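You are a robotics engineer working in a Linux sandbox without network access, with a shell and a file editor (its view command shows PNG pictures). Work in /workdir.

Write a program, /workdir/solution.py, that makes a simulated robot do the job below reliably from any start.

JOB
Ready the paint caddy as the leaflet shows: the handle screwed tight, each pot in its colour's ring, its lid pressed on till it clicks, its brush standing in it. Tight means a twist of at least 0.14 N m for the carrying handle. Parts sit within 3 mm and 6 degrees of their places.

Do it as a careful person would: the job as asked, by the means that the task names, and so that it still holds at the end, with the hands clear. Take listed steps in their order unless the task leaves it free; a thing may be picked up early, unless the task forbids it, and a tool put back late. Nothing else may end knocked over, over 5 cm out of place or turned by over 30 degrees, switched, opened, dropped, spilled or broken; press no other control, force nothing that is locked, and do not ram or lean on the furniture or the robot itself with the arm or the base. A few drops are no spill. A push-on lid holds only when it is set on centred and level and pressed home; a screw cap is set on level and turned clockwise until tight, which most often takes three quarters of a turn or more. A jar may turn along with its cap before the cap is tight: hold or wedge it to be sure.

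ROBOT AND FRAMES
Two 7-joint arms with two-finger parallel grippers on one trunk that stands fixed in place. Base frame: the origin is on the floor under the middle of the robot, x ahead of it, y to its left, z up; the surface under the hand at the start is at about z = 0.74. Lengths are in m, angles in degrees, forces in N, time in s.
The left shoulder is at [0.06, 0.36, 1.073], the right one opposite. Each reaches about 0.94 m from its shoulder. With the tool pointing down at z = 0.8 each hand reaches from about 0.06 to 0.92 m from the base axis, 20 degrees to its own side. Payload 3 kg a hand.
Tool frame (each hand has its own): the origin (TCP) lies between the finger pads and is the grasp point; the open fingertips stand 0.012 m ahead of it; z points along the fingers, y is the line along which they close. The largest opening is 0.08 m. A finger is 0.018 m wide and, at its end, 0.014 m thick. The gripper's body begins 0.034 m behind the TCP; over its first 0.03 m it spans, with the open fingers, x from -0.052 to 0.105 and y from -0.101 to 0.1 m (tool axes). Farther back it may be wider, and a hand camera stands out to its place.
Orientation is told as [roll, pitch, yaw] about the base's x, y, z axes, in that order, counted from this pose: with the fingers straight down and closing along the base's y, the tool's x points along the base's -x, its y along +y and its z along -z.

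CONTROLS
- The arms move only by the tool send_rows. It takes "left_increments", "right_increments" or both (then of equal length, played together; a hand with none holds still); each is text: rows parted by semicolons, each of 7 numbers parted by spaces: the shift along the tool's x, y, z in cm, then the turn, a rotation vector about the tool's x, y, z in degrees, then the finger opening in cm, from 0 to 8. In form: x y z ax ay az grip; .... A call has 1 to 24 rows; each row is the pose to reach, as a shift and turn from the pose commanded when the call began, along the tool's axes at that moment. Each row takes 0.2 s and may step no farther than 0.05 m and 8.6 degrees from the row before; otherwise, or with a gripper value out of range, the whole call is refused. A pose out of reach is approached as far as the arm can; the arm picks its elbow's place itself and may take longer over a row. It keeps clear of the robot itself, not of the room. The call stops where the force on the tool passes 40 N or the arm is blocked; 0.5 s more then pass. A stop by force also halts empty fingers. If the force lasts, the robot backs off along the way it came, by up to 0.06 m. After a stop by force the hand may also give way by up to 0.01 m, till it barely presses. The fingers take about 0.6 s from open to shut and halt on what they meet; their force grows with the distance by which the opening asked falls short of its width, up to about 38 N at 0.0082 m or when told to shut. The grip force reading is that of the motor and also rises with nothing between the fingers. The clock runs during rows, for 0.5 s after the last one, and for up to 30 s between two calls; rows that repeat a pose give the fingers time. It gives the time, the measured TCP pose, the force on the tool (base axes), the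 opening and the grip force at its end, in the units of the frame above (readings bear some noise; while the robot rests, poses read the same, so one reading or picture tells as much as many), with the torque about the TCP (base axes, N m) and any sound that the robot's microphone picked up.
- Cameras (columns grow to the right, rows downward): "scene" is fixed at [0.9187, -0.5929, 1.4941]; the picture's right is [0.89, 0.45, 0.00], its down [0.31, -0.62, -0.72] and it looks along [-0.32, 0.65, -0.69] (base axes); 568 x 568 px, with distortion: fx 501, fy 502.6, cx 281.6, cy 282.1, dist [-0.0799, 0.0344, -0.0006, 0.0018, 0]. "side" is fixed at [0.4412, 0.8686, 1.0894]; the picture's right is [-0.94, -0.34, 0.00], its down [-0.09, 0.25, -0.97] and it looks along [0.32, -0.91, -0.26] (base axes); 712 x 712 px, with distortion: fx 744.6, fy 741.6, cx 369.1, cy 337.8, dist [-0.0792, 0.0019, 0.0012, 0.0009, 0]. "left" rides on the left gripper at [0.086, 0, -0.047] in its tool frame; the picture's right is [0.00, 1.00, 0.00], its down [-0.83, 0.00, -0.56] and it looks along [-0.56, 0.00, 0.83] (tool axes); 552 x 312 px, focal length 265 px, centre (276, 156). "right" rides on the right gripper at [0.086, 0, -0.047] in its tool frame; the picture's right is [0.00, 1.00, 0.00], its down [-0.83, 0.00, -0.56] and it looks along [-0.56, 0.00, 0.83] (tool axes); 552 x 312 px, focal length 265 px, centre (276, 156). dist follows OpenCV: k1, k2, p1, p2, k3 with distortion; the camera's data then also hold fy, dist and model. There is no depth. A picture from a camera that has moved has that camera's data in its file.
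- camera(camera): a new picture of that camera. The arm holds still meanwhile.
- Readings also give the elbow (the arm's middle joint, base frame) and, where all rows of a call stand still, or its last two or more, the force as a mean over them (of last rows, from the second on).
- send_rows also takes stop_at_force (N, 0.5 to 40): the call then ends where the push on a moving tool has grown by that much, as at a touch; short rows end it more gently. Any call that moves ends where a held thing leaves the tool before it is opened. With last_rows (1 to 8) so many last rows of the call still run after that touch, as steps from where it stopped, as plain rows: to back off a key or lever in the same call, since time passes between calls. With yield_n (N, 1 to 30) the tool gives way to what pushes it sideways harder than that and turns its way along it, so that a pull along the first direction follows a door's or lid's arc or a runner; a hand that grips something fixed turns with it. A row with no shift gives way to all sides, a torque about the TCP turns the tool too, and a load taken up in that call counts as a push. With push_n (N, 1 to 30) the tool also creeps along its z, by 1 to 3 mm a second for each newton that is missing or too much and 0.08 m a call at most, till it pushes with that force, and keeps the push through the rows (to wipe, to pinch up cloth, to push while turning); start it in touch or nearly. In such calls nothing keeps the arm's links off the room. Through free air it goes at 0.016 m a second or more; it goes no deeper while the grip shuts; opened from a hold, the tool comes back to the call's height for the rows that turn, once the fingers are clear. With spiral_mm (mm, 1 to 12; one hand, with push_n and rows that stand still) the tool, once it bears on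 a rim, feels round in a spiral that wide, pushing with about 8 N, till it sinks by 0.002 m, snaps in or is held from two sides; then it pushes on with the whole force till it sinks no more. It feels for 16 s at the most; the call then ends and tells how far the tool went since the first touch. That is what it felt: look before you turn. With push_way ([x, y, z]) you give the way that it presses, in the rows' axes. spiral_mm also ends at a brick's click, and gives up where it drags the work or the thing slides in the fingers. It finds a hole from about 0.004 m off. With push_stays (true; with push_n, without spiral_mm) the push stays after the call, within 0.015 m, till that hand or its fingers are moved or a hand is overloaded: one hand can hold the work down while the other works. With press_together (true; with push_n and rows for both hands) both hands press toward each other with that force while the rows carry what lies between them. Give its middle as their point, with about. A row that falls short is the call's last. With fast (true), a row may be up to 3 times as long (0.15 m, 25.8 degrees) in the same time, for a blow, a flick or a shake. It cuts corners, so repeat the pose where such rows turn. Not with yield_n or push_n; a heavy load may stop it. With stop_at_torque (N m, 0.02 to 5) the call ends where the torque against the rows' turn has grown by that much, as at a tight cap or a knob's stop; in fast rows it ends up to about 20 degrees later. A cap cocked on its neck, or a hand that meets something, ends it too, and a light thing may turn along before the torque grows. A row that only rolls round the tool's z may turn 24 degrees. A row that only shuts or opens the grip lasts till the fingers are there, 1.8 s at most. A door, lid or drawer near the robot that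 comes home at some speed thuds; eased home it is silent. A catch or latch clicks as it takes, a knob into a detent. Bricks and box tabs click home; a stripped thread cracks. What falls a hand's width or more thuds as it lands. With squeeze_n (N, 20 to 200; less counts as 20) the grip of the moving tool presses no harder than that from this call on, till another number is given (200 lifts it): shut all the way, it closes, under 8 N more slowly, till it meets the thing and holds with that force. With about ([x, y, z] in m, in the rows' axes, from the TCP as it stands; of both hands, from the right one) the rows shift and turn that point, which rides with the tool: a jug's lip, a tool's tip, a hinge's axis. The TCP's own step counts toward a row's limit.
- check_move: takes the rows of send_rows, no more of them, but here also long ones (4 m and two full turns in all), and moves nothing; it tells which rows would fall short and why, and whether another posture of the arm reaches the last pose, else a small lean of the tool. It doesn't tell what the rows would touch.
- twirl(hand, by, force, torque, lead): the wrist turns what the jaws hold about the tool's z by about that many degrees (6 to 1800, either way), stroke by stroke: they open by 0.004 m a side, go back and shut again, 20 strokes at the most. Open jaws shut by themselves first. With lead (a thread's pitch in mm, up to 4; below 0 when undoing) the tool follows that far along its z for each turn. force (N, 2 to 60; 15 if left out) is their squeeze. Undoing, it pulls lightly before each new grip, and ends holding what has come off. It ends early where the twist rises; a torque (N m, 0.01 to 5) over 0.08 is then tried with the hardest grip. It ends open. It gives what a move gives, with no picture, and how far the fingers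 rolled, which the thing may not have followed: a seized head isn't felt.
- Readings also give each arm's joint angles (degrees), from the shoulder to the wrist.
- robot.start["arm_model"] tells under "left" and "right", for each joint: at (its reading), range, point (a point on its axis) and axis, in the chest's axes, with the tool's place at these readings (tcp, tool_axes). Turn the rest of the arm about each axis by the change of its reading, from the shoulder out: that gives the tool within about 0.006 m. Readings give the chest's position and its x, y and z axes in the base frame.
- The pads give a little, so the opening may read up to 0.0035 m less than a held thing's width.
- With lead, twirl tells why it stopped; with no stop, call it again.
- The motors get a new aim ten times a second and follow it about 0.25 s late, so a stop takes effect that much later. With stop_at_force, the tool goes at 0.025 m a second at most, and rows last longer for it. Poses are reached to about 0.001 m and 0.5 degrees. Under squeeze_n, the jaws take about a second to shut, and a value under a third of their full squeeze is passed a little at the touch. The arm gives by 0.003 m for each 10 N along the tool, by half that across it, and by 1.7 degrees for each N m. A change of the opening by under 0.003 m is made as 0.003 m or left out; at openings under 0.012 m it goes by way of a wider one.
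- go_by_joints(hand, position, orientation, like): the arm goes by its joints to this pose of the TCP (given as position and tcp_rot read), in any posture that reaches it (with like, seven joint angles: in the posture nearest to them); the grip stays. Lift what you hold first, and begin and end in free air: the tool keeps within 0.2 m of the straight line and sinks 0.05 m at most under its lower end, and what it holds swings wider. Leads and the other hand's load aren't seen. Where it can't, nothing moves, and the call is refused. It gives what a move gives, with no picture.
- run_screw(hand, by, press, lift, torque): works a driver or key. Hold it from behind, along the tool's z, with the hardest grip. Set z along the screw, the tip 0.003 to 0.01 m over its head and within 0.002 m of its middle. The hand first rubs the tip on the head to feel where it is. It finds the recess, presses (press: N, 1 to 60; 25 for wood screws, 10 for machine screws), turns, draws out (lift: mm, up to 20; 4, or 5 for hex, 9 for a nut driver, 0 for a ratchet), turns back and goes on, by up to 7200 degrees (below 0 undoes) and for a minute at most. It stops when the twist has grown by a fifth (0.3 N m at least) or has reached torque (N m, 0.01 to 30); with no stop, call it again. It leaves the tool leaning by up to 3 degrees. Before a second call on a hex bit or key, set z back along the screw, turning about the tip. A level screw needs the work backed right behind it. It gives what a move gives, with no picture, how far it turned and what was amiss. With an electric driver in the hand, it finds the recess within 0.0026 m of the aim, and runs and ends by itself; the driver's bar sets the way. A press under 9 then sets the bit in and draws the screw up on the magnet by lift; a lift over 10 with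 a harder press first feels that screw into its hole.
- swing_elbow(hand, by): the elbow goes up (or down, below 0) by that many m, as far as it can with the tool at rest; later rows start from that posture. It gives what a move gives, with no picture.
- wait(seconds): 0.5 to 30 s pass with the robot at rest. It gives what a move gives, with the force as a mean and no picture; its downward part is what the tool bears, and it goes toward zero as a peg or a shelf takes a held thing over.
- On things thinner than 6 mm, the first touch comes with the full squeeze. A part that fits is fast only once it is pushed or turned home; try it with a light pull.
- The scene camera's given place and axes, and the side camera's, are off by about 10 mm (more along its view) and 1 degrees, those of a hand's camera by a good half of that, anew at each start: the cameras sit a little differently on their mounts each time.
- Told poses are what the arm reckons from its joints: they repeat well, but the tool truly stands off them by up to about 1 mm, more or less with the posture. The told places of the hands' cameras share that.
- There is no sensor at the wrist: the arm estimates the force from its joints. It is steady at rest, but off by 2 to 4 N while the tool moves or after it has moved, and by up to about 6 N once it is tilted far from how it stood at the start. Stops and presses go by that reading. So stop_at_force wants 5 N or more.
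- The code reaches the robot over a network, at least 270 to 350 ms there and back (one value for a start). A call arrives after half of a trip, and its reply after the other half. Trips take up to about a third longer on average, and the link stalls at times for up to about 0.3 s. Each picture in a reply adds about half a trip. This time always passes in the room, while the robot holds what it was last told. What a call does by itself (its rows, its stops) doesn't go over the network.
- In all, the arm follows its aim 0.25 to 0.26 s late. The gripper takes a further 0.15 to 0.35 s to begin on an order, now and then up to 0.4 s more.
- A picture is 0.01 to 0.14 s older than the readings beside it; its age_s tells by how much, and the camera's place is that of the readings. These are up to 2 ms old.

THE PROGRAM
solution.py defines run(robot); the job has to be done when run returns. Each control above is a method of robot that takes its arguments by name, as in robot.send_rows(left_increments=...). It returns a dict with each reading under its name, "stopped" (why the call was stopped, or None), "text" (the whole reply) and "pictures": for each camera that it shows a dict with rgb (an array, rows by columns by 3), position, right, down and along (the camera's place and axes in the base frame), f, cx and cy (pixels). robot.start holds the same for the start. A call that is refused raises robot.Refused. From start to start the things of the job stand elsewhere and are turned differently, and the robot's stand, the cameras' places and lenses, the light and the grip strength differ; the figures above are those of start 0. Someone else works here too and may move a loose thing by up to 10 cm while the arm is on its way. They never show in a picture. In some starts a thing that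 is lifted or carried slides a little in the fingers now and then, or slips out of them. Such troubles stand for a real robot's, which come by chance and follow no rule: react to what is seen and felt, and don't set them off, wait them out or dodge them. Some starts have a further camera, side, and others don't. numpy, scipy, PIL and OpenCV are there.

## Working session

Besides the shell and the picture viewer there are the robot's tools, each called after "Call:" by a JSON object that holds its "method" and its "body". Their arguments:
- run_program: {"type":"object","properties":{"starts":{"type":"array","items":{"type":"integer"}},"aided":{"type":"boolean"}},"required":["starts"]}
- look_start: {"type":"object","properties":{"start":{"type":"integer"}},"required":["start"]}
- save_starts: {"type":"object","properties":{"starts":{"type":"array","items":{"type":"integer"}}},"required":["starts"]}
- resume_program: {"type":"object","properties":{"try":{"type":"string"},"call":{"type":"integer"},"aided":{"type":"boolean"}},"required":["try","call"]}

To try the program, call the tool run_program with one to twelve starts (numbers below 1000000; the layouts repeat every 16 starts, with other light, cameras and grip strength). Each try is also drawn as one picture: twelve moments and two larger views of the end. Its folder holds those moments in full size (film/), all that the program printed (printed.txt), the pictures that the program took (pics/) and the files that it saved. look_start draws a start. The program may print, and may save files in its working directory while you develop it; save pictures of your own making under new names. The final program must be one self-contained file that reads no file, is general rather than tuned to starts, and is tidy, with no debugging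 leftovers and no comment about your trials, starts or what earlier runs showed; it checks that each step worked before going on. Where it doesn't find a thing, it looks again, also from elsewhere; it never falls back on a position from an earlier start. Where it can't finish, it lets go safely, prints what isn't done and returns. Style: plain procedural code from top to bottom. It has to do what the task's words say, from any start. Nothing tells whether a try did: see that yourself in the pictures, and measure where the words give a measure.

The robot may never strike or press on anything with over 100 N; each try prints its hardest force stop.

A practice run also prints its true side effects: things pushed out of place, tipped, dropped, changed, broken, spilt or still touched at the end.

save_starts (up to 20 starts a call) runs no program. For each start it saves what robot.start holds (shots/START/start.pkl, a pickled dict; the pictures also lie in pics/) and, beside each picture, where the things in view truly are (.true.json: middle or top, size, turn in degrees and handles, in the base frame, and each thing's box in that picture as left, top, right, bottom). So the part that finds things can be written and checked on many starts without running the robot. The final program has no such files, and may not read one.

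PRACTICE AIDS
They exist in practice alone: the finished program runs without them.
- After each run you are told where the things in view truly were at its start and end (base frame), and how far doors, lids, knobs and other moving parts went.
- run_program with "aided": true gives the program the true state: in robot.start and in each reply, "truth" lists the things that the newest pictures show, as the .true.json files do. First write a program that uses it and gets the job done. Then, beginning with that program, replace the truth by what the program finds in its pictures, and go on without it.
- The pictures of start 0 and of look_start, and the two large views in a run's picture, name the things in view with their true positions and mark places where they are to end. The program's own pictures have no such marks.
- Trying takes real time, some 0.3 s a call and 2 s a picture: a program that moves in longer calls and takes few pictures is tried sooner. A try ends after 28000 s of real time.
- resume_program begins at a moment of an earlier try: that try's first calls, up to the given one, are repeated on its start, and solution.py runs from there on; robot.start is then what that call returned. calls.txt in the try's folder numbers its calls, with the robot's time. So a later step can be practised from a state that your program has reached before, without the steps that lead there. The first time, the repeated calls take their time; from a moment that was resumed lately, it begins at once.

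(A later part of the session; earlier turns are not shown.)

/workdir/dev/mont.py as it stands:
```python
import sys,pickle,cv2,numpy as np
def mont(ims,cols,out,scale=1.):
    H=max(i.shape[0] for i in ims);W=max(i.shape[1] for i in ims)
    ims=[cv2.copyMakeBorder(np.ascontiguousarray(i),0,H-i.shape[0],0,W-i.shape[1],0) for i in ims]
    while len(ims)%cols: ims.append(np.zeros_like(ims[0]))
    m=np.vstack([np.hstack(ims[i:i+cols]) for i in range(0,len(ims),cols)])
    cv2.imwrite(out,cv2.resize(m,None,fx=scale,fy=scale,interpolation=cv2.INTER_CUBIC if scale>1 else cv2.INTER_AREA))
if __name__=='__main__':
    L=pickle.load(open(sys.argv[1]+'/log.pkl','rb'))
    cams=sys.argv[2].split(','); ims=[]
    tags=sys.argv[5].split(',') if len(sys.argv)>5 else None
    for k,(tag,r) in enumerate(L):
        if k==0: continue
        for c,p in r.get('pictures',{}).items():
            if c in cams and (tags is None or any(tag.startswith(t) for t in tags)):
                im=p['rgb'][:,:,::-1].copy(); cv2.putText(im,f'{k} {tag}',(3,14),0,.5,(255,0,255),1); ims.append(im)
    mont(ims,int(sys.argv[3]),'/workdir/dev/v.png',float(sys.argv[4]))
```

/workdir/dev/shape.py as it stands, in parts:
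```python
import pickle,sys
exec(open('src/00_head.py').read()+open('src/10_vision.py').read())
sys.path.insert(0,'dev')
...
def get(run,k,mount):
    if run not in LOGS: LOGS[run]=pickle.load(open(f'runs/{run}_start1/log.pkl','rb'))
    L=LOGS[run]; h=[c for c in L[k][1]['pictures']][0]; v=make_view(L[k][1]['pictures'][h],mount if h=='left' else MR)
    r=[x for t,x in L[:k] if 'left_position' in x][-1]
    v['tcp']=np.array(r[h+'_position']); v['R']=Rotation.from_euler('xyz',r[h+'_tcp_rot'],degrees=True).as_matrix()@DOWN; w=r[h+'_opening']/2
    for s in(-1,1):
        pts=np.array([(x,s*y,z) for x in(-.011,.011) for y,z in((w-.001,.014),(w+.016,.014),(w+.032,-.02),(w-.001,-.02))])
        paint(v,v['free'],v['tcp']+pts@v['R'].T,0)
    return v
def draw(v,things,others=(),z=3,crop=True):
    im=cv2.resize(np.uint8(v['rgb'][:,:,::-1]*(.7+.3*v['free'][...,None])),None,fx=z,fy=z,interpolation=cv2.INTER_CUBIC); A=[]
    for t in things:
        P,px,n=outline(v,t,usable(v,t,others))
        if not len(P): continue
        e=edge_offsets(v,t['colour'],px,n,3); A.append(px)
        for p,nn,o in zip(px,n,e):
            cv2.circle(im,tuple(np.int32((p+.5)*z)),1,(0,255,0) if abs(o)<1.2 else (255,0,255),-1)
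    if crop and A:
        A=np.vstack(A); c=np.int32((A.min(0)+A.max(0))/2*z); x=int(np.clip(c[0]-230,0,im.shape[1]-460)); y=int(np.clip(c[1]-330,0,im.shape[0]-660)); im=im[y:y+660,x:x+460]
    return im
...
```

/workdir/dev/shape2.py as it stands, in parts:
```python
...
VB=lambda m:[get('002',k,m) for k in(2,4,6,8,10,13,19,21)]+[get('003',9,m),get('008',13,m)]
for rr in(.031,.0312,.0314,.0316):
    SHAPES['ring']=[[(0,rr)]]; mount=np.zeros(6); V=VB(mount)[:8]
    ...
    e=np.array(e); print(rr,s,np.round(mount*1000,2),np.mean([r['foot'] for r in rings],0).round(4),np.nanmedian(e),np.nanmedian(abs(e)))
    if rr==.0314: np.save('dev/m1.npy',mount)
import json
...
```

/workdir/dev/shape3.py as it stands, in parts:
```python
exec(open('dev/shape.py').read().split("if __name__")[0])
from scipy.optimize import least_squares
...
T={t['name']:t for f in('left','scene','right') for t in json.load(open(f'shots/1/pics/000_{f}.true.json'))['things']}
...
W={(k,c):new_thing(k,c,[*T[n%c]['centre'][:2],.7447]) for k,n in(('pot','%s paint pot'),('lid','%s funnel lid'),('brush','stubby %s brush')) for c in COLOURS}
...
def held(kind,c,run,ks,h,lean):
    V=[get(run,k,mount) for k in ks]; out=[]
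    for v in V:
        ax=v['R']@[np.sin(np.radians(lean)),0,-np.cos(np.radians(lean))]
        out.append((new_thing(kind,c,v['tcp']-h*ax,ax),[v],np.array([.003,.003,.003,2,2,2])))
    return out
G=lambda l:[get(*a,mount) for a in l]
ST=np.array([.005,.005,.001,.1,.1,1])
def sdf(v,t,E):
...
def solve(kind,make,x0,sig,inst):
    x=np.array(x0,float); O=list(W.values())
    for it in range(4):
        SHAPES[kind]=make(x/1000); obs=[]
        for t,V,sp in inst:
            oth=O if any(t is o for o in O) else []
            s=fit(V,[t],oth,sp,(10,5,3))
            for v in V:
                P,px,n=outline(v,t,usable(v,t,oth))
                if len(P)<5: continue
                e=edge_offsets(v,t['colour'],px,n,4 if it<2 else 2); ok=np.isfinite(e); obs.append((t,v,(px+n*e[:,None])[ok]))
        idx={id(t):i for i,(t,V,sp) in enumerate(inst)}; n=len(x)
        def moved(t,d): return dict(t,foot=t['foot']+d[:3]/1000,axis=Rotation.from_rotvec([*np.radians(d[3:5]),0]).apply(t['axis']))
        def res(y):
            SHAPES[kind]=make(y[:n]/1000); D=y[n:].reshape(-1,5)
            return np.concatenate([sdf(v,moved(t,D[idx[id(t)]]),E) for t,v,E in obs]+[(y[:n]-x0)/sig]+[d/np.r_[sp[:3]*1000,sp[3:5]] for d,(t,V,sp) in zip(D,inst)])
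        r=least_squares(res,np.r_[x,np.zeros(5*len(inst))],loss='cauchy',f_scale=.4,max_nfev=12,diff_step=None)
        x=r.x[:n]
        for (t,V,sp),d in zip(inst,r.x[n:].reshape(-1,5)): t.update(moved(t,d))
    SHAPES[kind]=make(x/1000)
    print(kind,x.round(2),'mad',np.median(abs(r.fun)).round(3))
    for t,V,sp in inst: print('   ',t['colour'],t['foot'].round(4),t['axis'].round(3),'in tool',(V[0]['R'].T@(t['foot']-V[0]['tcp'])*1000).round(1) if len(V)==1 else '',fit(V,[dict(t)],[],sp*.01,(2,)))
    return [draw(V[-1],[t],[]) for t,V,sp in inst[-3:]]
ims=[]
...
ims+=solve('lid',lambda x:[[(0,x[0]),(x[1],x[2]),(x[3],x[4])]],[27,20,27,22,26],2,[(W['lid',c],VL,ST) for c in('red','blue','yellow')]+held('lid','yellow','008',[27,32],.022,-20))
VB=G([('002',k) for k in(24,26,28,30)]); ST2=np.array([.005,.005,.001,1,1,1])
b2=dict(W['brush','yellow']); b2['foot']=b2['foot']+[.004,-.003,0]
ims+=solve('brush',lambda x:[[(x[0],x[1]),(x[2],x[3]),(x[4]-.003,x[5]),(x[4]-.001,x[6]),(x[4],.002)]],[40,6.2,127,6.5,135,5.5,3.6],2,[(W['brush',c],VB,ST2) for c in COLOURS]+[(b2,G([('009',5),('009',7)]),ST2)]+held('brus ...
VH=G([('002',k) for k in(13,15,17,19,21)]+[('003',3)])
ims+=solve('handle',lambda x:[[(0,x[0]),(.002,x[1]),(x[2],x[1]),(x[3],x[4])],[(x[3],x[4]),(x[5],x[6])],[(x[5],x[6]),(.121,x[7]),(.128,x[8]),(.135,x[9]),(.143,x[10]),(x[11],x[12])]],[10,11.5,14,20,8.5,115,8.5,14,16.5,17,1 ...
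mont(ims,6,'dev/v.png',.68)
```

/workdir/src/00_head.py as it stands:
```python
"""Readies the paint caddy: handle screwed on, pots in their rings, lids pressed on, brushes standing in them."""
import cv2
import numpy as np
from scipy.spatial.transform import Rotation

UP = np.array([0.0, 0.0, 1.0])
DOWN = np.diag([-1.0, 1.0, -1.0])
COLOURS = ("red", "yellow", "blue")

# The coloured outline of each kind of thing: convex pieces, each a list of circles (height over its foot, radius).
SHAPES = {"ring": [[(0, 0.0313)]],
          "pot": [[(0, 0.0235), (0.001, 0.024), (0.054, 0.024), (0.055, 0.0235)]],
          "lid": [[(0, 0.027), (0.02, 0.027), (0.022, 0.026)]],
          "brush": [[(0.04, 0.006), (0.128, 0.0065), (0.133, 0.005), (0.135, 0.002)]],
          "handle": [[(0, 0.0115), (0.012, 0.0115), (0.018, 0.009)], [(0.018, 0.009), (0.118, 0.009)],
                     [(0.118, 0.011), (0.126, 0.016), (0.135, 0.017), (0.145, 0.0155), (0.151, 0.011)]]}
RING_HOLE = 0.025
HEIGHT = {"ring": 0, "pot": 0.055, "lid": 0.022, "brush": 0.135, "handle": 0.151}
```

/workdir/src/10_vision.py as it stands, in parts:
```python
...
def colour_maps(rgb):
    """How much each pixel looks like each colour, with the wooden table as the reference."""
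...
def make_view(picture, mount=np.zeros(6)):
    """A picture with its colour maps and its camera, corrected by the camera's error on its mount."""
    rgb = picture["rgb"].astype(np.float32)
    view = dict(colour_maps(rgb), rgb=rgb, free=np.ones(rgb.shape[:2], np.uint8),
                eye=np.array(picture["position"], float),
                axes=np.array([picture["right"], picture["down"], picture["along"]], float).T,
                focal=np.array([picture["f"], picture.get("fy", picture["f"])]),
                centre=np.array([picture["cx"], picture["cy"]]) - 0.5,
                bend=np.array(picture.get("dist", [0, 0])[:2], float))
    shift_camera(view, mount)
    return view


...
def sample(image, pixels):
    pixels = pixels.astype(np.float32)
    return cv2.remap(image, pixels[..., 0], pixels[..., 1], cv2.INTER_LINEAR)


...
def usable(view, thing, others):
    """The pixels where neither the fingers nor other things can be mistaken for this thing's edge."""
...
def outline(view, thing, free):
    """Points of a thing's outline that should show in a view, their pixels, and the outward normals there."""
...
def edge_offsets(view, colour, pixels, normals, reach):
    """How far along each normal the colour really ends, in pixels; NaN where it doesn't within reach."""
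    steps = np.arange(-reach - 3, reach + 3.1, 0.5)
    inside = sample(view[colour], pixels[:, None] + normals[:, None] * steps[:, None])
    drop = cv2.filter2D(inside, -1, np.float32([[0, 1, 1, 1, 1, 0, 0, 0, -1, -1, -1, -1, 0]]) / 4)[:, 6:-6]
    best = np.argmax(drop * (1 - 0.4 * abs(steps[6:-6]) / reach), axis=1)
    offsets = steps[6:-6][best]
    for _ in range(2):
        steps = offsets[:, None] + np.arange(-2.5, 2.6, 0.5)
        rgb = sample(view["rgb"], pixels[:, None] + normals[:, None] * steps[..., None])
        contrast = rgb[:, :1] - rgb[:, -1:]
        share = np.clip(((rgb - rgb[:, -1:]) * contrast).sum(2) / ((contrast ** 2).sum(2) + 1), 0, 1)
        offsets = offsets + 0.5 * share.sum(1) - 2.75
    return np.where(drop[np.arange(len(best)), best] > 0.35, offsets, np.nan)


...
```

```bash
cd /workdir && python3 - <<'E'
s=open('dev/shape.py').read()
s=s.replace("    for s in(-1,1):\n","    p=L[k][1]['pictures'][h]; a=np.radians(33.77); v['R']=Rotation.from_matrix(np.array([p['right'],p['down'],p['along']]).T@np.array([[0,1,0],[-np.cos(a),0,-np.sin(a)],[-np.sin(a),0,np.cos(a)]])).as_matrix(); v['tcp']=p['position']-v['R']@[.0858,0,-.047]\n    for s in(-1,1):\n",1)
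s=s.replace("for x in(-.011,.011) for y,z in((w-.001,.014),(w+.016,.014),(w+.032,-.02),(w-.001,-.02))","for x in(-.009,.009) for y,z in((w-.0005,.012),(w+.014,.012),(w+.028,-.02),(w-.0005,-.02))")
open('dev/shape.py','w').write(s)
s=open('dev/shape3.py').read()
s=s.replace("ST2=np.array([.005,.005,.001,1,1,1])","ST2=np.array([.005,.005,.0001,1,1,1])")
i=s.index("ims+=solve('handle'")
s=s[:i]+'''H=held('handle','brown','003',[7,9],.1335,0); H=[(t,V,np.array([.003,.003,.0001,2,2,2])) for t,V,sp in H]
Hs=held('handle','brown','003',[14],.1335,0); Hs=[(t,V,np.array([.003,.003,.0001,2,2,2])) for t,V,sp in Hs]
ims+=solve('handle',lambda x:[[(x[0],x[1]),(x[2],x[1]),(x[3],x[4])],[(x[3],x[4]),(x[5],x[4])],[(x[5],x[4]),(x[6],x[7]),(x[8],x[9]),(x[10],x[9]),(x[11],x[12])]],[2,12,18,23,8.3,121,126,15,133,17,142,150,12.7],3,[(W['handle','brown'],VH,ST2)]+H+Hs)
mont(ims[-3:]+[draw(v,[W['handle','brown']],[]) for v in (VH[0],VH[1],VH[-1])],6,'dev/v.png',.68)
'''
s=s.replace("(V[0]['R'].T@(t['foot']-V[0]['tcp'])*1000).round(1) if","((V[0]['R'].T@(t['foot']-V[0]['tcp'])*1000).round(1),(V[0]['R'].T@t['axis']).round(3)) if")
s=s.replace("    for it in range(4):\n        SHAPES[kind]=make(x/1000); obs=[]\n        for t,V,sp in inst:\n","    Z=[t['foot'][2] for t,V,sp in inst]\n    for it in range(4):\n        SHAPES[kind]=make(x/1000); obs=[]\n        for (t,V,sp),z in zip(inst,Z):\n            t['foot'][2]=z\n")
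open('dev/shape3.py','w').write(s)
E
time python3 dev/shape3.py
```

```text
pot [22.85  0.83 23.69 53.78 23.82 23.06] mad 0.308
    red [0.6878 0.4893 0.7447] [-0.007  0.001  1.   ] in tool  (np.float64(0.9715370018975332), 527)
    blue [0.7799 0.4682 0.7448] [-0.002  0.001  1.   ] in tool  (np.float64(0.9209039548022598), 354)
    yellow [0.6134 0.3939 0.7451] [0.002 0.001 1.   ] in tool  (np.float64(0.9215328467153284), 548)
    yellow [0.6127 0.3946 0.7452] [0.032 0.    0.999] in tool (array([16.2, -0.1, 43.4]), array([-0.374,  0.002, -0.927])) (np.float64(1.0), 77)
    yellow [0.6513 0.1002 0.7834] [-0.017 -0.025  1.   ] in tool (array([14.7, -0.4, 43.4]), array([-0.317,  0.009, -0.948])) (np.float64(0.9078947368421053), 76)
lid [27.19 20.98 27.2  22.93 25.46] mad 0.213
    red [ 0.7013 -0.119   0.7444] [ 0.011 -0.     1.   ] in tool  (np.float64(0.9768115942028985), 345)
    blue [ 0.7911 -0.0752  0.744 ] [ 0.018 -0.001  1.   ] in tool  (np.float64(0.9686274509803922), 255)
    yellow [ 0.6199 -0.0864  0.7444] [-0.001  0.001  1.   ] in tool  (np.float64(0.9591836734693877), 441)
    yellow [ 0.6205 -0.0882  0.7444] [0.004 0.    1.   ] in tool (array([ 9.1, -0.3, 22.4]), array([-0.357,  0.001, -0.934])) (np.float64(0.8761061946902655), 113)
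    yellow [0.6514 0.0981 0.817 ] [0.002 0.005 1.   ] in tool (array([ 9.7, -0.1, 22.2]), array([-0.357, -0.002, -0.934])) (np.float64(0.6666666666666666), 114)
brush [ 40.08   6.25 127.83   6.34 134.53   5.41   3.58] mad 0.137
    red [ 0.7872 -0.1759  0.7447] [-0.023  0.005  1.   ] in tool  (np.float64(1.0), 112)
    yellow [ 0.6361 -0.1834  0.7447] [ 0.005 -0.003  1.   ] in tool  (np.float64(0.9767441860465116), 172)
    blue [ 0.7124 -0.1804  0.7447] [-0.015  0.008  1.   ] in tool  (np.float64(1.0), 141)
    yellow [ 0.6333 -0.1801  0.7447] [ 0.064 -0.028  0.998] in tool  (np.float64(0.9948717948717949), 195)
    yellow [ 0.6429 -0.1843  0.8458] [-0.023  0.011  1.   ] in tool (array([ 41.5,   0.2, 114.1]), array([-0.326, -0.003, -0.946])) (np.float64(1.0), 97)
    yellow [0.6527 0.1    0.8404] [-0.036 -0.073  0.997] in tool (array([ 39.5,   0.3, 113.9]), array([-0.27 , -0.007, -0.963])) (np.float64(0.9690721649484536), 97)
handle [  5.27  12.3   20.3   23.     8.42 121.   125.85  14.75 130.28  16.63
 141.22 149.43  12.71] mad 0.198
    brown [0.7636 0.3696 0.7447] [-0.016  0.002  1.   ] in tool  (np.float64(0.864516129032258), 465)
    brown [0.759  0.3699 0.8072] [ 0.009 -0.004  1.   ] in tool (array([  4.1,   0.3, 133.5]), array([-0.014, -0.004, -1.   ])) (np.float64(0.8782608695652174), 115)
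    brown [0.6776 0.1509 0.8074] [0.009 0.007 1.   ] in tool (array([  4.4,   0.3, 133.5]), array([-0.017, -0.004, -1.   ])) (np.float64(0.9478260869565217), 115)
    brown [0.679  0.1504 0.7769] [0.007 0.012 1.   ] in tool (array([  4.8,  -0.2, 133.5]), array([-0.019, -0.   , -1.   ])) (np.float64(0.9827586206896551), 116)
real	0m38.277s
user	0m51.305s
sys	0m0.288s
```

View /workdir/dev/v.png

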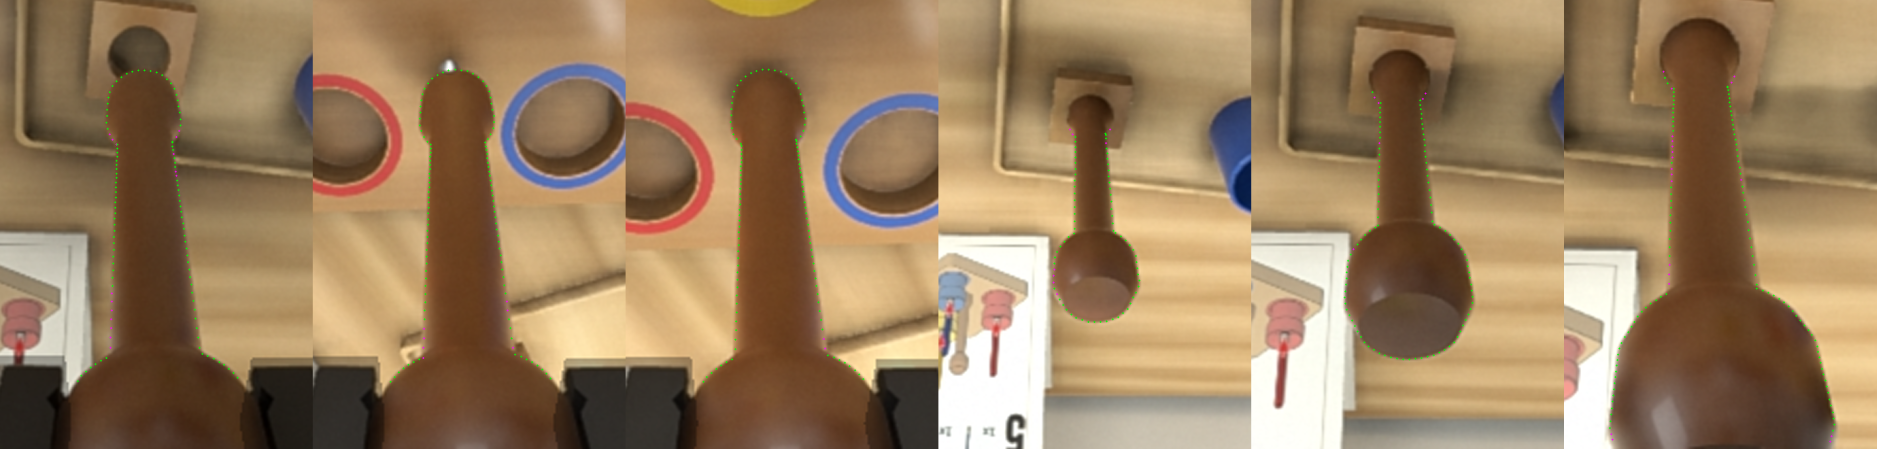

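```bash
cd /workdir && python3 - <<'E'
s=open('src/10_vision.py').read()
old=s[s.index("    for _ in range(2):\n        steps = offsets"):s.index("    return np.where(drop[")]
new='''    near = np.arange(-2, 2.1, 0.25)
    for width in (1.5, 1.0):
        rgb = sample(view["rgb"], pixels[:, None] + normals[:, None] * (offsets[:, None] + near)[..., None])
        sharpness = ((rgb[:, 4:] - rgb[:, :-4]) ** 2).sum(2) ** 2 * np.exp(-(near[2:-2] / width) ** 2 / 2) + 1e-6
        offsets = offsets + sharpness @ near[2:-2] / sharpness.sum(1)
'''
open('dev/old_edge.txt','w').write(old)
s=s.replace(old,new)
open('src/10_vision.py','w').write(s)
s=open('dev/shape3.py').read()
s=s.replace("    for v in V:\n        ax=","    for v in V:\n        v['free'][:]=1\n        ax=")
s=s.replace("max_nfev=12","max_nfev=25,x_scale='jac'").replace("t['foot'][2]=z","t['foot'][2]=z if sp[2]<.0002 else t['foot'][2]")
s=s.replace("Hs=[(t,V,np.array([.003,.003,.0001,2,2,2])) for t,V,sp in Hs]","Hs[0][0]['foot']=np.array([.681,.1534,.776]); Hs=[(t,V,np.array([.0001,.0001,.0001,1,1,2])) for t,V,sp in Hs]")
s=s.replace("[(W['handle','brown'],VH,ST2)]","[(W['handle','brown'],VH,np.array([.005,.005,.0001,.05,.05,1]))]").replace("[2,12,18,23,8.3,121,126,15,133,17,142,150,12.7],3,","[0,12.8,15,19,8.75,121,126,15,131,17,142,150,12.7],np.array([.3]+[3]*12),")
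s=s.replace("ST=np.array([.005,.005,.001,.1,.1,1])","ST=np.array([.005,.005,.0005,.03,.03,1])").replace("ST2=np.array([.005,.005,.0001,1,1,1])","ST2=np.array([.005,.005,.0001,.3,.3,1])").replace("+[(b2,G([('009',5),('009',7)]),ST2)]","+[(b2,G([('009',5),('009',7)]),ST2*[1,1,1,10,10,1])]")
open('dev/shape3.py','w').write(s)
E
python3 dev/shape2.py | head -4; time python3 dev/shape3.py
```

```text
0.031 (np.float64(0.9944636678200692), 1445) [-5.05  4.54 -1.26  1.92 -7.39  0.54] [0.681  0.1533 0.7728] 0.23575124520813928 0.2627090589952823
0.0312 (np.float64(1.0), 1450) [-5.18  3.66 -0.66  1.21 -6.56  0.58] [0.681  0.1534 0.7717] 0.09511431169827483 0.16342325129953855
0.0314 (np.float64(1.0), 1460) [-5.4   3.34 -0.53  1.48 -5.38  0.43] [0.681  0.1534 0.7711] -0.09557103642104352 0.15975848255141334
0.0316 (np.float64(1.0), 1464) [-5.66  2.74 -0.21  1.27 -4.18  0.31] [0.681  0.1534 0.7702] -0.2375359371870952 0.2553132156956808
pot [22.46  1.34 23.84 54.23 23.83 22.97] mad 0.294
    red [0.6878 0.4895 0.7445] [-0.  0.  1.] in tool  (np.float64(0.9867172675521821), 527)
    blue [0.7799 0.4683 0.7446] [-0.  0.  1.] in tool  (np.float64(0.923943661971831), 355)
    yellow [0.6135 0.3939 0.7447] [-0. -0.  1.] in tool  (np.float64(0.9563636363636364), 550)
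    yellow [0.613  0.3948 0.745 ] [ 0.006 -0.008  1.   ] in tool (array([15.9,  0.1, 43.7]), array([-0.35 , -0.006, -0.937])) (np.float64(0.9369369369369369), 111)
    yellow [0.6514 0.1007 0.7826] [-0.012 -0.025  1.   ] in tool (array([14.5, -0.3, 44.3]), array([-0.319,  0.004, -0.948])) (np.float64(0.8818181818181818), 110)
lid [27.33 20.41 27.32 22.47 25.61] mad 0.222
    red [ 0.7014 -0.119   0.7447] [0. 0. 1.] in tool  (np.float64(0.9826589595375722), 346)
    blue [ 0.7912 -0.0751  0.7444] [ 0. -0.  1.] in tool  (np.float64(0.96875), 256)
    yellow [ 0.6199 -0.0863  0.7448] [-0.  0.  1.] in tool  (np.float64(0.9682539682539683), 441)
    yellow [ 0.6204 -0.088   0.7448] [0.002 0.004 1.   ] in tool (array([ 9.2, -0.2, 22. ]), array([-0.352,  0.001, -0.936])) (np.float64(0.9466666666666667), 150)
    yellow [0.6515 0.0981 0.8174] [0.002 0.003 1.   ] in tool (array([ 9.6, -0.2, 21.8]), array([-0.356, -0.002, -0.935])) (np.float64(0.72), 150)
brush [ 40.46   6.33 127.28   6.4  134.38   5.38   3.39] mad 0.177
    red [ 0.786  -0.1755  0.7447] [-0.006  0.     1.   ] in tool  (np.float64(1.0), 114)
    yellow [ 0.6359 -0.183   0.7447] [ 0.008 -0.008  1.   ] in tool  (np.float64(0.9942528735632183), 174)
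    blue [ 0.7116 -0.1798  0.7447] [-0.006  0.003  1.   ] in tool  (np.float64(1.0), 142)
    yellow [ 0.6344 -0.1806  0.7447] [ 0.059 -0.025  0.998] in tool  (np.float64(1.0), 194)
    yellow [ 0.6432 -0.1844  0.8446] [-0.015  0.006  1.   ] in tool (array([ 41.6,   0.3, 115.4]), array([-0.334, -0.003, -0.943])) (np.float64(0.9624060150375939), 133)
    yellow [0.6503 0.0948 0.8415] [0.005 0.019 1.   ] in tool (array([ 44.5,  -0.3, 110.9]), array([-0.364,  0.004, -0.931])) (np.float64(0.9523809523809523), 126)
handle [4.0000e-02 1.2630e+01 1.6980e+01 1.9000e+01 8.6600e+00 1.2100e+02
 1.2547e+02 1.4910e+01 1.3001e+02 1.6870e+01 1.3977e+02 1.4914e+02
 1.2650e+01] mad 0.211
    brown [0.7621 0.3696 0.7446] [-0.001  0.002  1.   ] in tool  (np.float64(0.9366515837104072), 442)
    brown [0.7612 0.3701 0.8072] [-0.003 -0.004  1.   ] in tool (array([  1.9,   0.5, 133.5]), array([-0.002, -0.004, -1.   ])) (np.float64(0.7763975155279503), 161)
    brown [0.6787 0.1531 0.8074] [ 0.003 -0.005  1.   ] in tool (array([  2. ,   0.4, 133.5]), array([-0.003, -0.005, -1.   ])) (np.float64(0.8875), 160)
    brown [0.6801 0.1527 0.7771] [ 0.001 -0.003  1.   ] in tool (array([2.300e+00, 1.000e-01, 1.332e+02]), array([-0.003, -0.003, -1.   ])) (np.float64(0.95), 160)
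real	1m9.293s
user	1m31.036s
sys	0m0.227s
```

```bash
cd /workdir && python3 - <<'E'
s=open('src/00_head.py').read()
i=s.index('SHAPES = {'); j=s.index('RING_HOLE')
s=s[:i]+'''SHAPES = {"ring": [[(0, 0.0313)]],
          "pot": [[(0, 0.0225), (0.0013, 0.02384), (0.0533, 0.02384), (0.0543, 0.023)]],
          "lid": [[(0, 0.0273), (0.0204, 0.0273), (0.0223, 0.0257)]],
          "brush": [[(0.0404, 0.00635), (0.128, 0.0064), (0.1315, 0.0054), (0.1335, 0.0034), (0.1345, 0.002)]],
          "handle": [[(0, 0.0127), (0.017, 0.0127), (0.019, 0.0087)], [(0.019, 0.0087), (0.121, 0.0087)],
                     [(0.121, 0.0087), (0.1255, 0.0149), (0.13, 0.0169), (0.14, 0.0169), (0.1495, 0.0127)]]}
'''+s[j:]
open('src/00_head.py','w').write(s)
E
cat > dev/shape4.py <<'E'
exec(open('dev/shape3.py').read().split("ims=[]")[0])
ims=[]
for kind,c,run,ks,h,lean in(('pot','yellow','008',[8,13],.0465,-20),('brush','yellow','009',[9,11,13],.122,-20),('handle','brown','003',[7,9],.1335,0),('lid','yellow','008',[27,32],.0235,-20)):
  for t,V,sp in held(kind,c,run,ks,h,lean):
    v=V[0]
    s=fit(V,[t],[],np.array([.002,.0005,.001,.5,3,.5]),(10,5,3,2),pivot=v['tcp'],frame=v['R'])
    print(kind,s,(v['R'].T@(t['foot']-v['tcp'])*1000).round(1),(v['R'].T@t['axis']).round(3))
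    z=4; im=cv2.resize(np.uint8(v['rgb'][:,:,::-1]),None,fx=z,fy=z,interpolation=cv2.INTER_CUBIC)
    P,px,n=outline(v,t,usable(v,t,[])); e=edge_offsets(v,c,px,n,2)
    for p,nn,o in zip(px,n,e):
        if np.isfinite(o): cv2.line(im,tuple(np.int32((p+.5)*z)),tuple(np.int32((p+.5+nn*o*8)*z)),(0,255,0) if o>0 else (255,0,255),1)
    w=380 if kind in('pot','lid') else 190
    ims.append(im[240:,1130-w:1130+w])
a=np.hstack(ims[:5]); b=np.hstack(ims[5:]); mont([a,b],1,'dev/v.png',.7)
E
python3 dev/shape4.py
```

```text
pot (np.float64(0.9279279279279279), 111) [15.9  0.  43.7] [-0.35  -0.004 -0.937]
pot (np.float64(0.8727272727272727), 110) [14.5 -0.3 44.2] [-0.322  0.004 -0.947]
brush (np.float64(0.8992248062015504), 129) [ 40.7   0.6 114.3] [-0.334 -0.006 -0.942]
brush (np.float64(0.9699248120300752), 133) [ 41.5   0.2 115.4] [-0.334 -0.002 -0.943]
brush (np.float64(0.9), 130) [ 42.8  -0.2 113.6] [-0.349  0.002 -0.937]
handle (np.float64(0.7763975155279503), 161) [  1.6   0.4 133.9] [-0.004 -0.004 -1.   ]
handle (np.float64(0.8679245283018868), 159) [  1.9   0.4 133.6] [-0.003 -0.004 -1.   ]
lid (np.float64(0.9533333333333334), 150) [ 9.2 -0.2 21.8] [-0.349  0.    -0.937]
lid (np.float64(0.72), 150) [ 9.6 -0.2 21.7] [-0.352 -0.002 -0.936]
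```

View /workdir/dev/v.png

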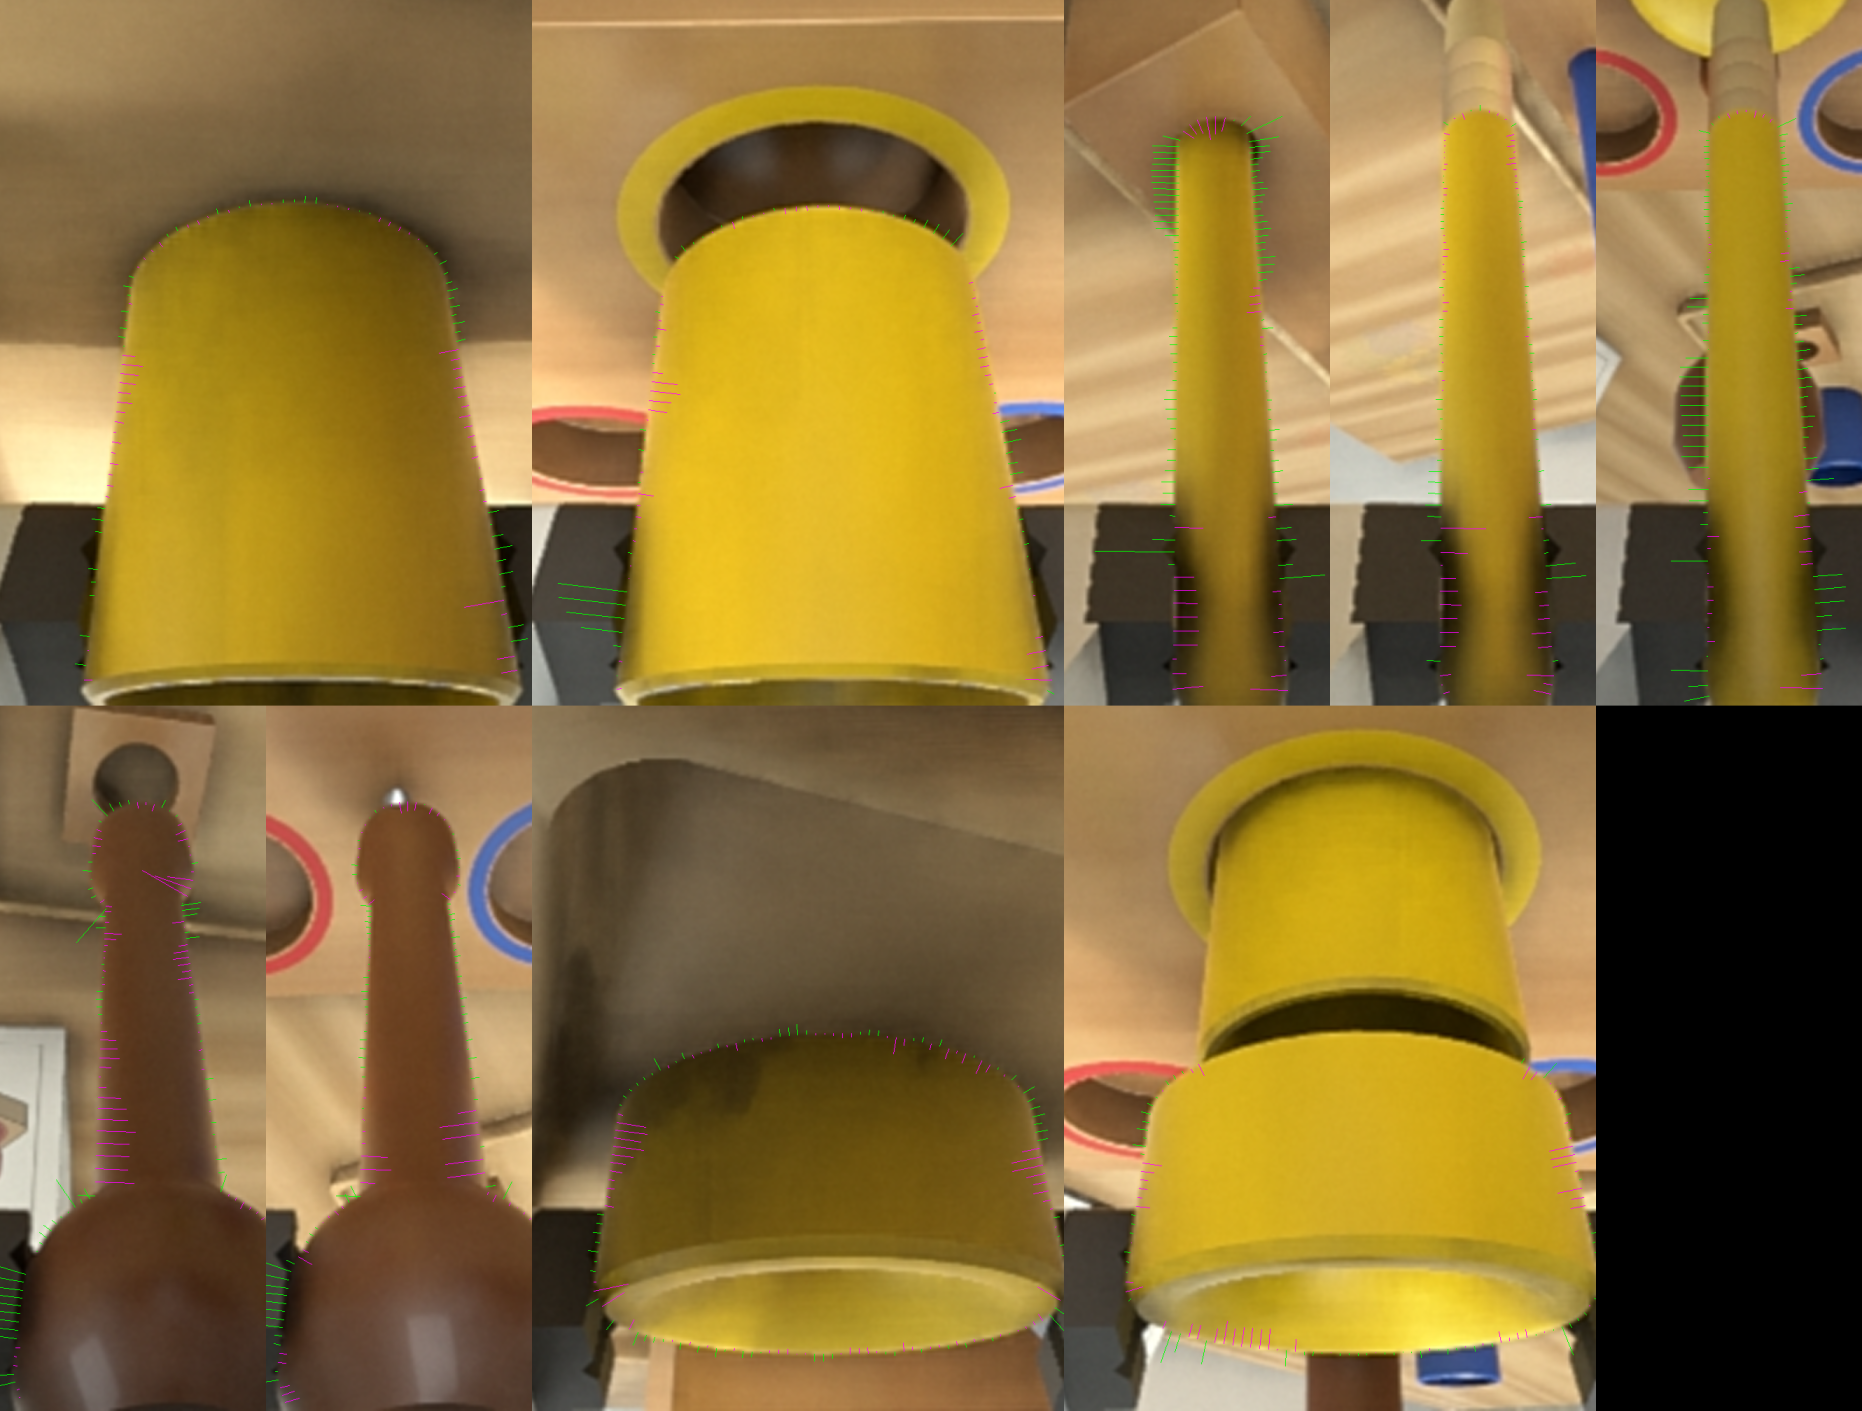

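```bash
cd /workdir && cat > dev/shape5.py <<'E'
exec(open('dev/shape3.py').read().split("ims=[]")[0])
for gam in(1,1.6,2.2,3):
  print('gamma',gam); E=[]
  for kind,c,run,ks,h,lean in(('pot','yellow','008',[8,13],.0465,-20),('brush','yellow','009',[11,13],.122,-20),('handle','brown','003',[7,9],.1335,0),('lid','yellow','008',[27,32],.0235,-20)):
   for t,V,sp in held(kind,c,run,ks,h,lean):
    v=V[0]; v['rgb']=255*(v['rgb']/255)**gam
    s=fit(V,[t],[],np.array([.002,.0005,.001,.5,3,.5]),(10,5,3,2),pivot=v['tcp'],frame=v['R'])
    P,px,n=outline(v,t,usable(v,t,[])); e=edge_offsets(v,c,px,n,2); E+=list(e)
    print('  ',kind,round(s[0],2),(v['R'].T@(t['foot']-v['tcp'])*1000).round(1),(v['R'].T@t['axis']).round(3),np.nanmedian(abs(e)).round(2))
  print(np.nanmedian(np.abs(E)))
E
python3 dev/shape5.py
```

```text
gamma 1
   pot 0.93 [15.9  0.  43.7] [-0.35  -0.004 -0.937] 0.24
   pot 0.87 [14.5 -0.3 44.2] [-0.322  0.004 -0.947] 0.16
   brush 0.97 [ 41.5   0.2 115.4] [-0.334 -0.002 -0.943] 0.14
   brush 0.9 [ 42.8  -0.2 113.6] [-0.349  0.002 -0.937] 0.26
   handle 0.78 [  1.6   0.4 133.9] [-0.004 -0.004 -1.   ] 0.24
   handle 0.87 [  1.9   0.4 133.6] [-0.003 -0.004 -1.   ] 0.16
   lid 0.95 [ 9.2 -0.2 21.8] [-0.349  0.    -0.937] 0.2
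   lid 0.72 [ 9.6 -0.2 21.7] [-0.352 -0.002 -0.936] 0.18
0.19805671050452106
gamma 1.6
   pot 0.93 [15.9  0.  43.7] [-0.349 -0.004 -0.937] 0.22
   pot 0.93 [14.7 -0.3 44.1] [-0.331  0.003 -0.944] 0.14
   brush 0.95 [4.28e+01 1.00e-01 1.14e+02] [-0.349 -0.001 -0.937] 0.16
   brush 0.94 [ 4.340e+01 -1.000e-01  1.132e+02] [-0.352  0.001 -0.936] 0.32
   handle 0.79 [  1.7   0.5 133.9] [-0.003 -0.004 -1.   ] 0.26
   handle 0.86 [  2.    0.4 133.6] [-0.004 -0.004 -1.   ] 0.21
   lid 0.94 [ 9.3 -0.2 21.8] [-0.35   0.001 -0.937] 0.2
   lid 0.71 [ 9.6 -0.1 21.8] [-0.351 -0.003 -0.936] 0.16
0.21147118100344978
gamma 2.2
   pot 0.92 [15.9  0.  43.7] [-0.347 -0.003 -0.938] 0.2
   pot 0.93 [15.  -0.2 44. ] [-0.341  0.002 -0.94 ] 0.16
   brush 0.94 [ 43.    0.  113.9] [-0.352  0.    -0.936] 0.22
   brush 0.97 [ 4.350e+01 -1.000e-01  1.131e+02] [-0.352  0.    -0.936] 0.37
   handle 0.8 [  1.7   0.5 133.9] [-0.003 -0.005 -1.   ] 0.27
   handle 0.88 [  2.1   0.4 133.6] [-0.004 -0.005 -1.   ] 0.25
   lid 0.95 [ 9.3 -0.2 21.8] [-0.349  0.001 -0.937] 0.19
   lid 0.71 [ 9.5 -0.1 21.8] [-0.351 -0.003 -0.936] 0.14
0.22581800538584623
gamma 3
   pot 0.94 [15.8  0.  43.7] [-0.346 -0.003 -0.938] 0.18
   pot 0.93 [15.1 -0.2 43.9] [-0.348  0.002 -0.938] 0.15
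   brush 0.93 [4.290e+01 1.000e-01 1.142e+02] [-0.351 -0.    -0.936] 0.25
   brush 0.96 [ 4.36e+01 -1.00e-01  1.13e+02] [-0.355  0.    -0.935] 0.37
   handle 0.83 [  1.8   0.5 133.8] [-0.003 -0.005 -1.   ] 0.31
   handle 0.88 [  2.1   0.4 133.5] [-0.003 -0.005 -1.   ] 0.3
   lid 0.9 [ 9.2 -0.2 21.9] [-0.349  0.001 -0.937] 0.21
   lid 0.7 [ 9.5 -0.1 21.9] [-0.351 -0.003 -0.937] 0.18
0.23950564291282506
```

```bash
cd /workdir && python3 - <<'E'
s=open('src/10_vision.py').read()
s=s.replace('view = dict(colour_maps(rgb), rgb=rgb, free','view = dict(colour_maps(rgb), light=255 * (rgb / 255) ** 2.2, free')
s=s.replace('rgb = sample(view["rgb"], pixels[:, None] + normals[:, None] * (offsets[:, None] + near)[..., None])','light = sample(view["light"], pixels[:, None] + normals[:, None] * (offsets[:, None] + near)[..., None])')
s=s.replace('((rgb[:, 4:] - rgb[:, :-4]) ** 2)','((light[:, 4:] - light[:, :-4]) ** 2)')
open('src/10_vision.py','w').write(s)
s=open('dev/shape.py').read()
s=s.replace("v['rgb'][:,:,::-1]*","(255*(v['light']/255)**(1/2.2))[:,:,::-1]*")
open('dev/shape.py','w').write(s)
s=open('dev/shape2.py').read()
s=s.replace("(.031,.0312,.0314,.0316)","(.0312,.0313,.0314,.0315)").replace("rr==.0314","rr==.0313")
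open('dev/shape2.py','w').write(s)
E
python3 dev/shape2.py | head -4; time python3 dev/shape3.py
```

```text
0.0312 (np.float64(1.0), 1450) [-5.15  3.94 -0.8   1.61 -6.79  0.45] [0.681  0.1534 0.772 ] 0.18956012080989176 0.2123942208942648
0.0313 (np.float64(1.0), 1455) [-5.22  3.59 -0.6   1.29 -6.36  0.46] [0.681  0.1534 0.7715] 0.10831430910884565 0.15552151392115382
0.0314 (np.float64(1.0), 1462) [-5.33  3.39 -0.51  1.31 -5.8   0.39] [0.681  0.1534 0.7712] 0.017287162247664106 0.11289234703063303
0.0315 (np.float64(1.0), 1463) [-5.44  3.2  -0.43  1.34 -5.22  0.3 ] [0.681  0.1534 0.7709] -0.08564569648051579 0.13260198059044928
pot [22.57  1.4  23.98 54.35 23.92 23.07] mad 0.233
    red [0.688  0.4895 0.7446] [-0.  0.  1.] in tool  (np.float64(0.9810246679316889), 527)
    blue [0.78   0.4682 0.7448] [-0.  0.  1.] in tool  (np.float64(0.9267605633802817), 355)
    yellow [0.6138 0.394  0.7447] [-0. -0.  1.] in tool  (np.float64(0.9618181818181818), 550)
    yellow [0.6137 0.3949 0.745 ] [-0.002 -0.005  1.   ] in tool (array([15.3,  0.1, 44. ]), array([-0.342, -0.004, -0.94 ])) (np.float64(0.918918918918919), 111)
    yellow [0.6513 0.1009 0.7826] [-0.001 -0.007  1.   ] in tool (array([14.4, -0.1, 44.3]), array([-0.34 ,  0.003, -0.941])) (np.float64(0.918918918918919), 111)
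lid [27.38 20.26 27.35 22.65 25.5 ] mad 0.211
    red [ 0.7015 -0.1189  0.7448] [ 0. -0.  1.] in tool  (np.float64(0.9681159420289855), 345)
    blue [ 0.7911 -0.0752  0.7446] [0. 0. 1.] in tool  (np.float64(0.9647058823529412), 255)
    yellow [ 0.62   -0.0863  0.745 ] [-0.  0.  1.] in tool  (np.float64(0.9659863945578231), 441)
    yellow [ 0.6206 -0.0881  0.7449] [0.005 0.002 1.   ] in tool (array([ 8.9, -0.1, 22. ]), array([-0.355,  0.002, -0.935])) (np.float64(0.9266666666666666), 150)
    yellow [0.6516 0.0984 0.8176] [0.001 0.009 1.   ] in tool (array([ 9.2, -0.1, 21.8]), array([-0.359,  0.001, -0.933])) (np.float64(0.7), 150)
brush [ 41.6    6.44 127.37   6.48 134.54   5.32   3.52] mad 0.16
    red [ 0.786  -0.1756  0.7447] [-0.006  0.001  1.   ] in tool  (np.float64(1.0), 113)
    yellow [ 0.636  -0.1832  0.7447] [ 0.005 -0.006  1.   ] in tool  (np.float64(0.9883040935672515), 171)
    blue [ 0.7115 -0.1798  0.7447] [-0.006  0.002  1.   ] in tool  (np.float64(1.0), 142)
    yellow [ 0.6368 -0.1818  0.7447] [ 0.041 -0.016  0.999] in tool  (np.float64(0.9948717948717949), 195)
    yellow [ 0.639  -0.1824  0.8459] [ 0.039 -0.018  0.999] in tool (array([ 4.550e+01, -1.000e-01,  1.125e+02]), array([-0.389,  0.003, -0.921])) (np.float64(0.9465648854961832), 131)
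    yellow [0.6505 0.0957 0.8398] [0.004 0.008 1.   ] in tool (array([ 44.2,  -0. , 112.7]), array([-0.356, -0.001, -0.935])) (np.float64(0.9230769230769231), 130)
handle [  3.54  12.56  19.55  19.     8.7  121.   125.86  15.04 130.4   16.87
 139.92 149.44  12.76] mad 0.196
    brown [0.762  0.3695 0.7447] [-0.     0.003  1.   ] in tool  (np.float64(0.9284064665127021), 433)
    brown [0.7601 0.37   0.8072] [ 0.006 -0.003  1.   ] in tool (array([  3. ,   0.4, 133.5]), array([-0.011, -0.004, -1.   ])) (np.float64(0.779874213836478), 159)
    brown [0.6781 0.152  0.8074] [0.007 0.004 1.   ] in tool (array([  3.3,   0.3, 133.5]), array([-0.013, -0.004, -1.   ])) (np.float64(0.8987341772151899), 158)
    brown [0.6795 0.1515 0.7767] [0.006 0.009 1.   ] in tool (array([  3.6,  -0. , 133.7]), array([-0.016, -0.001, -1.   ])) (np.float64(0.9056603773584906), 159)
real	0m59.714s
user	1m18.764s
sys	0m0.216s
```

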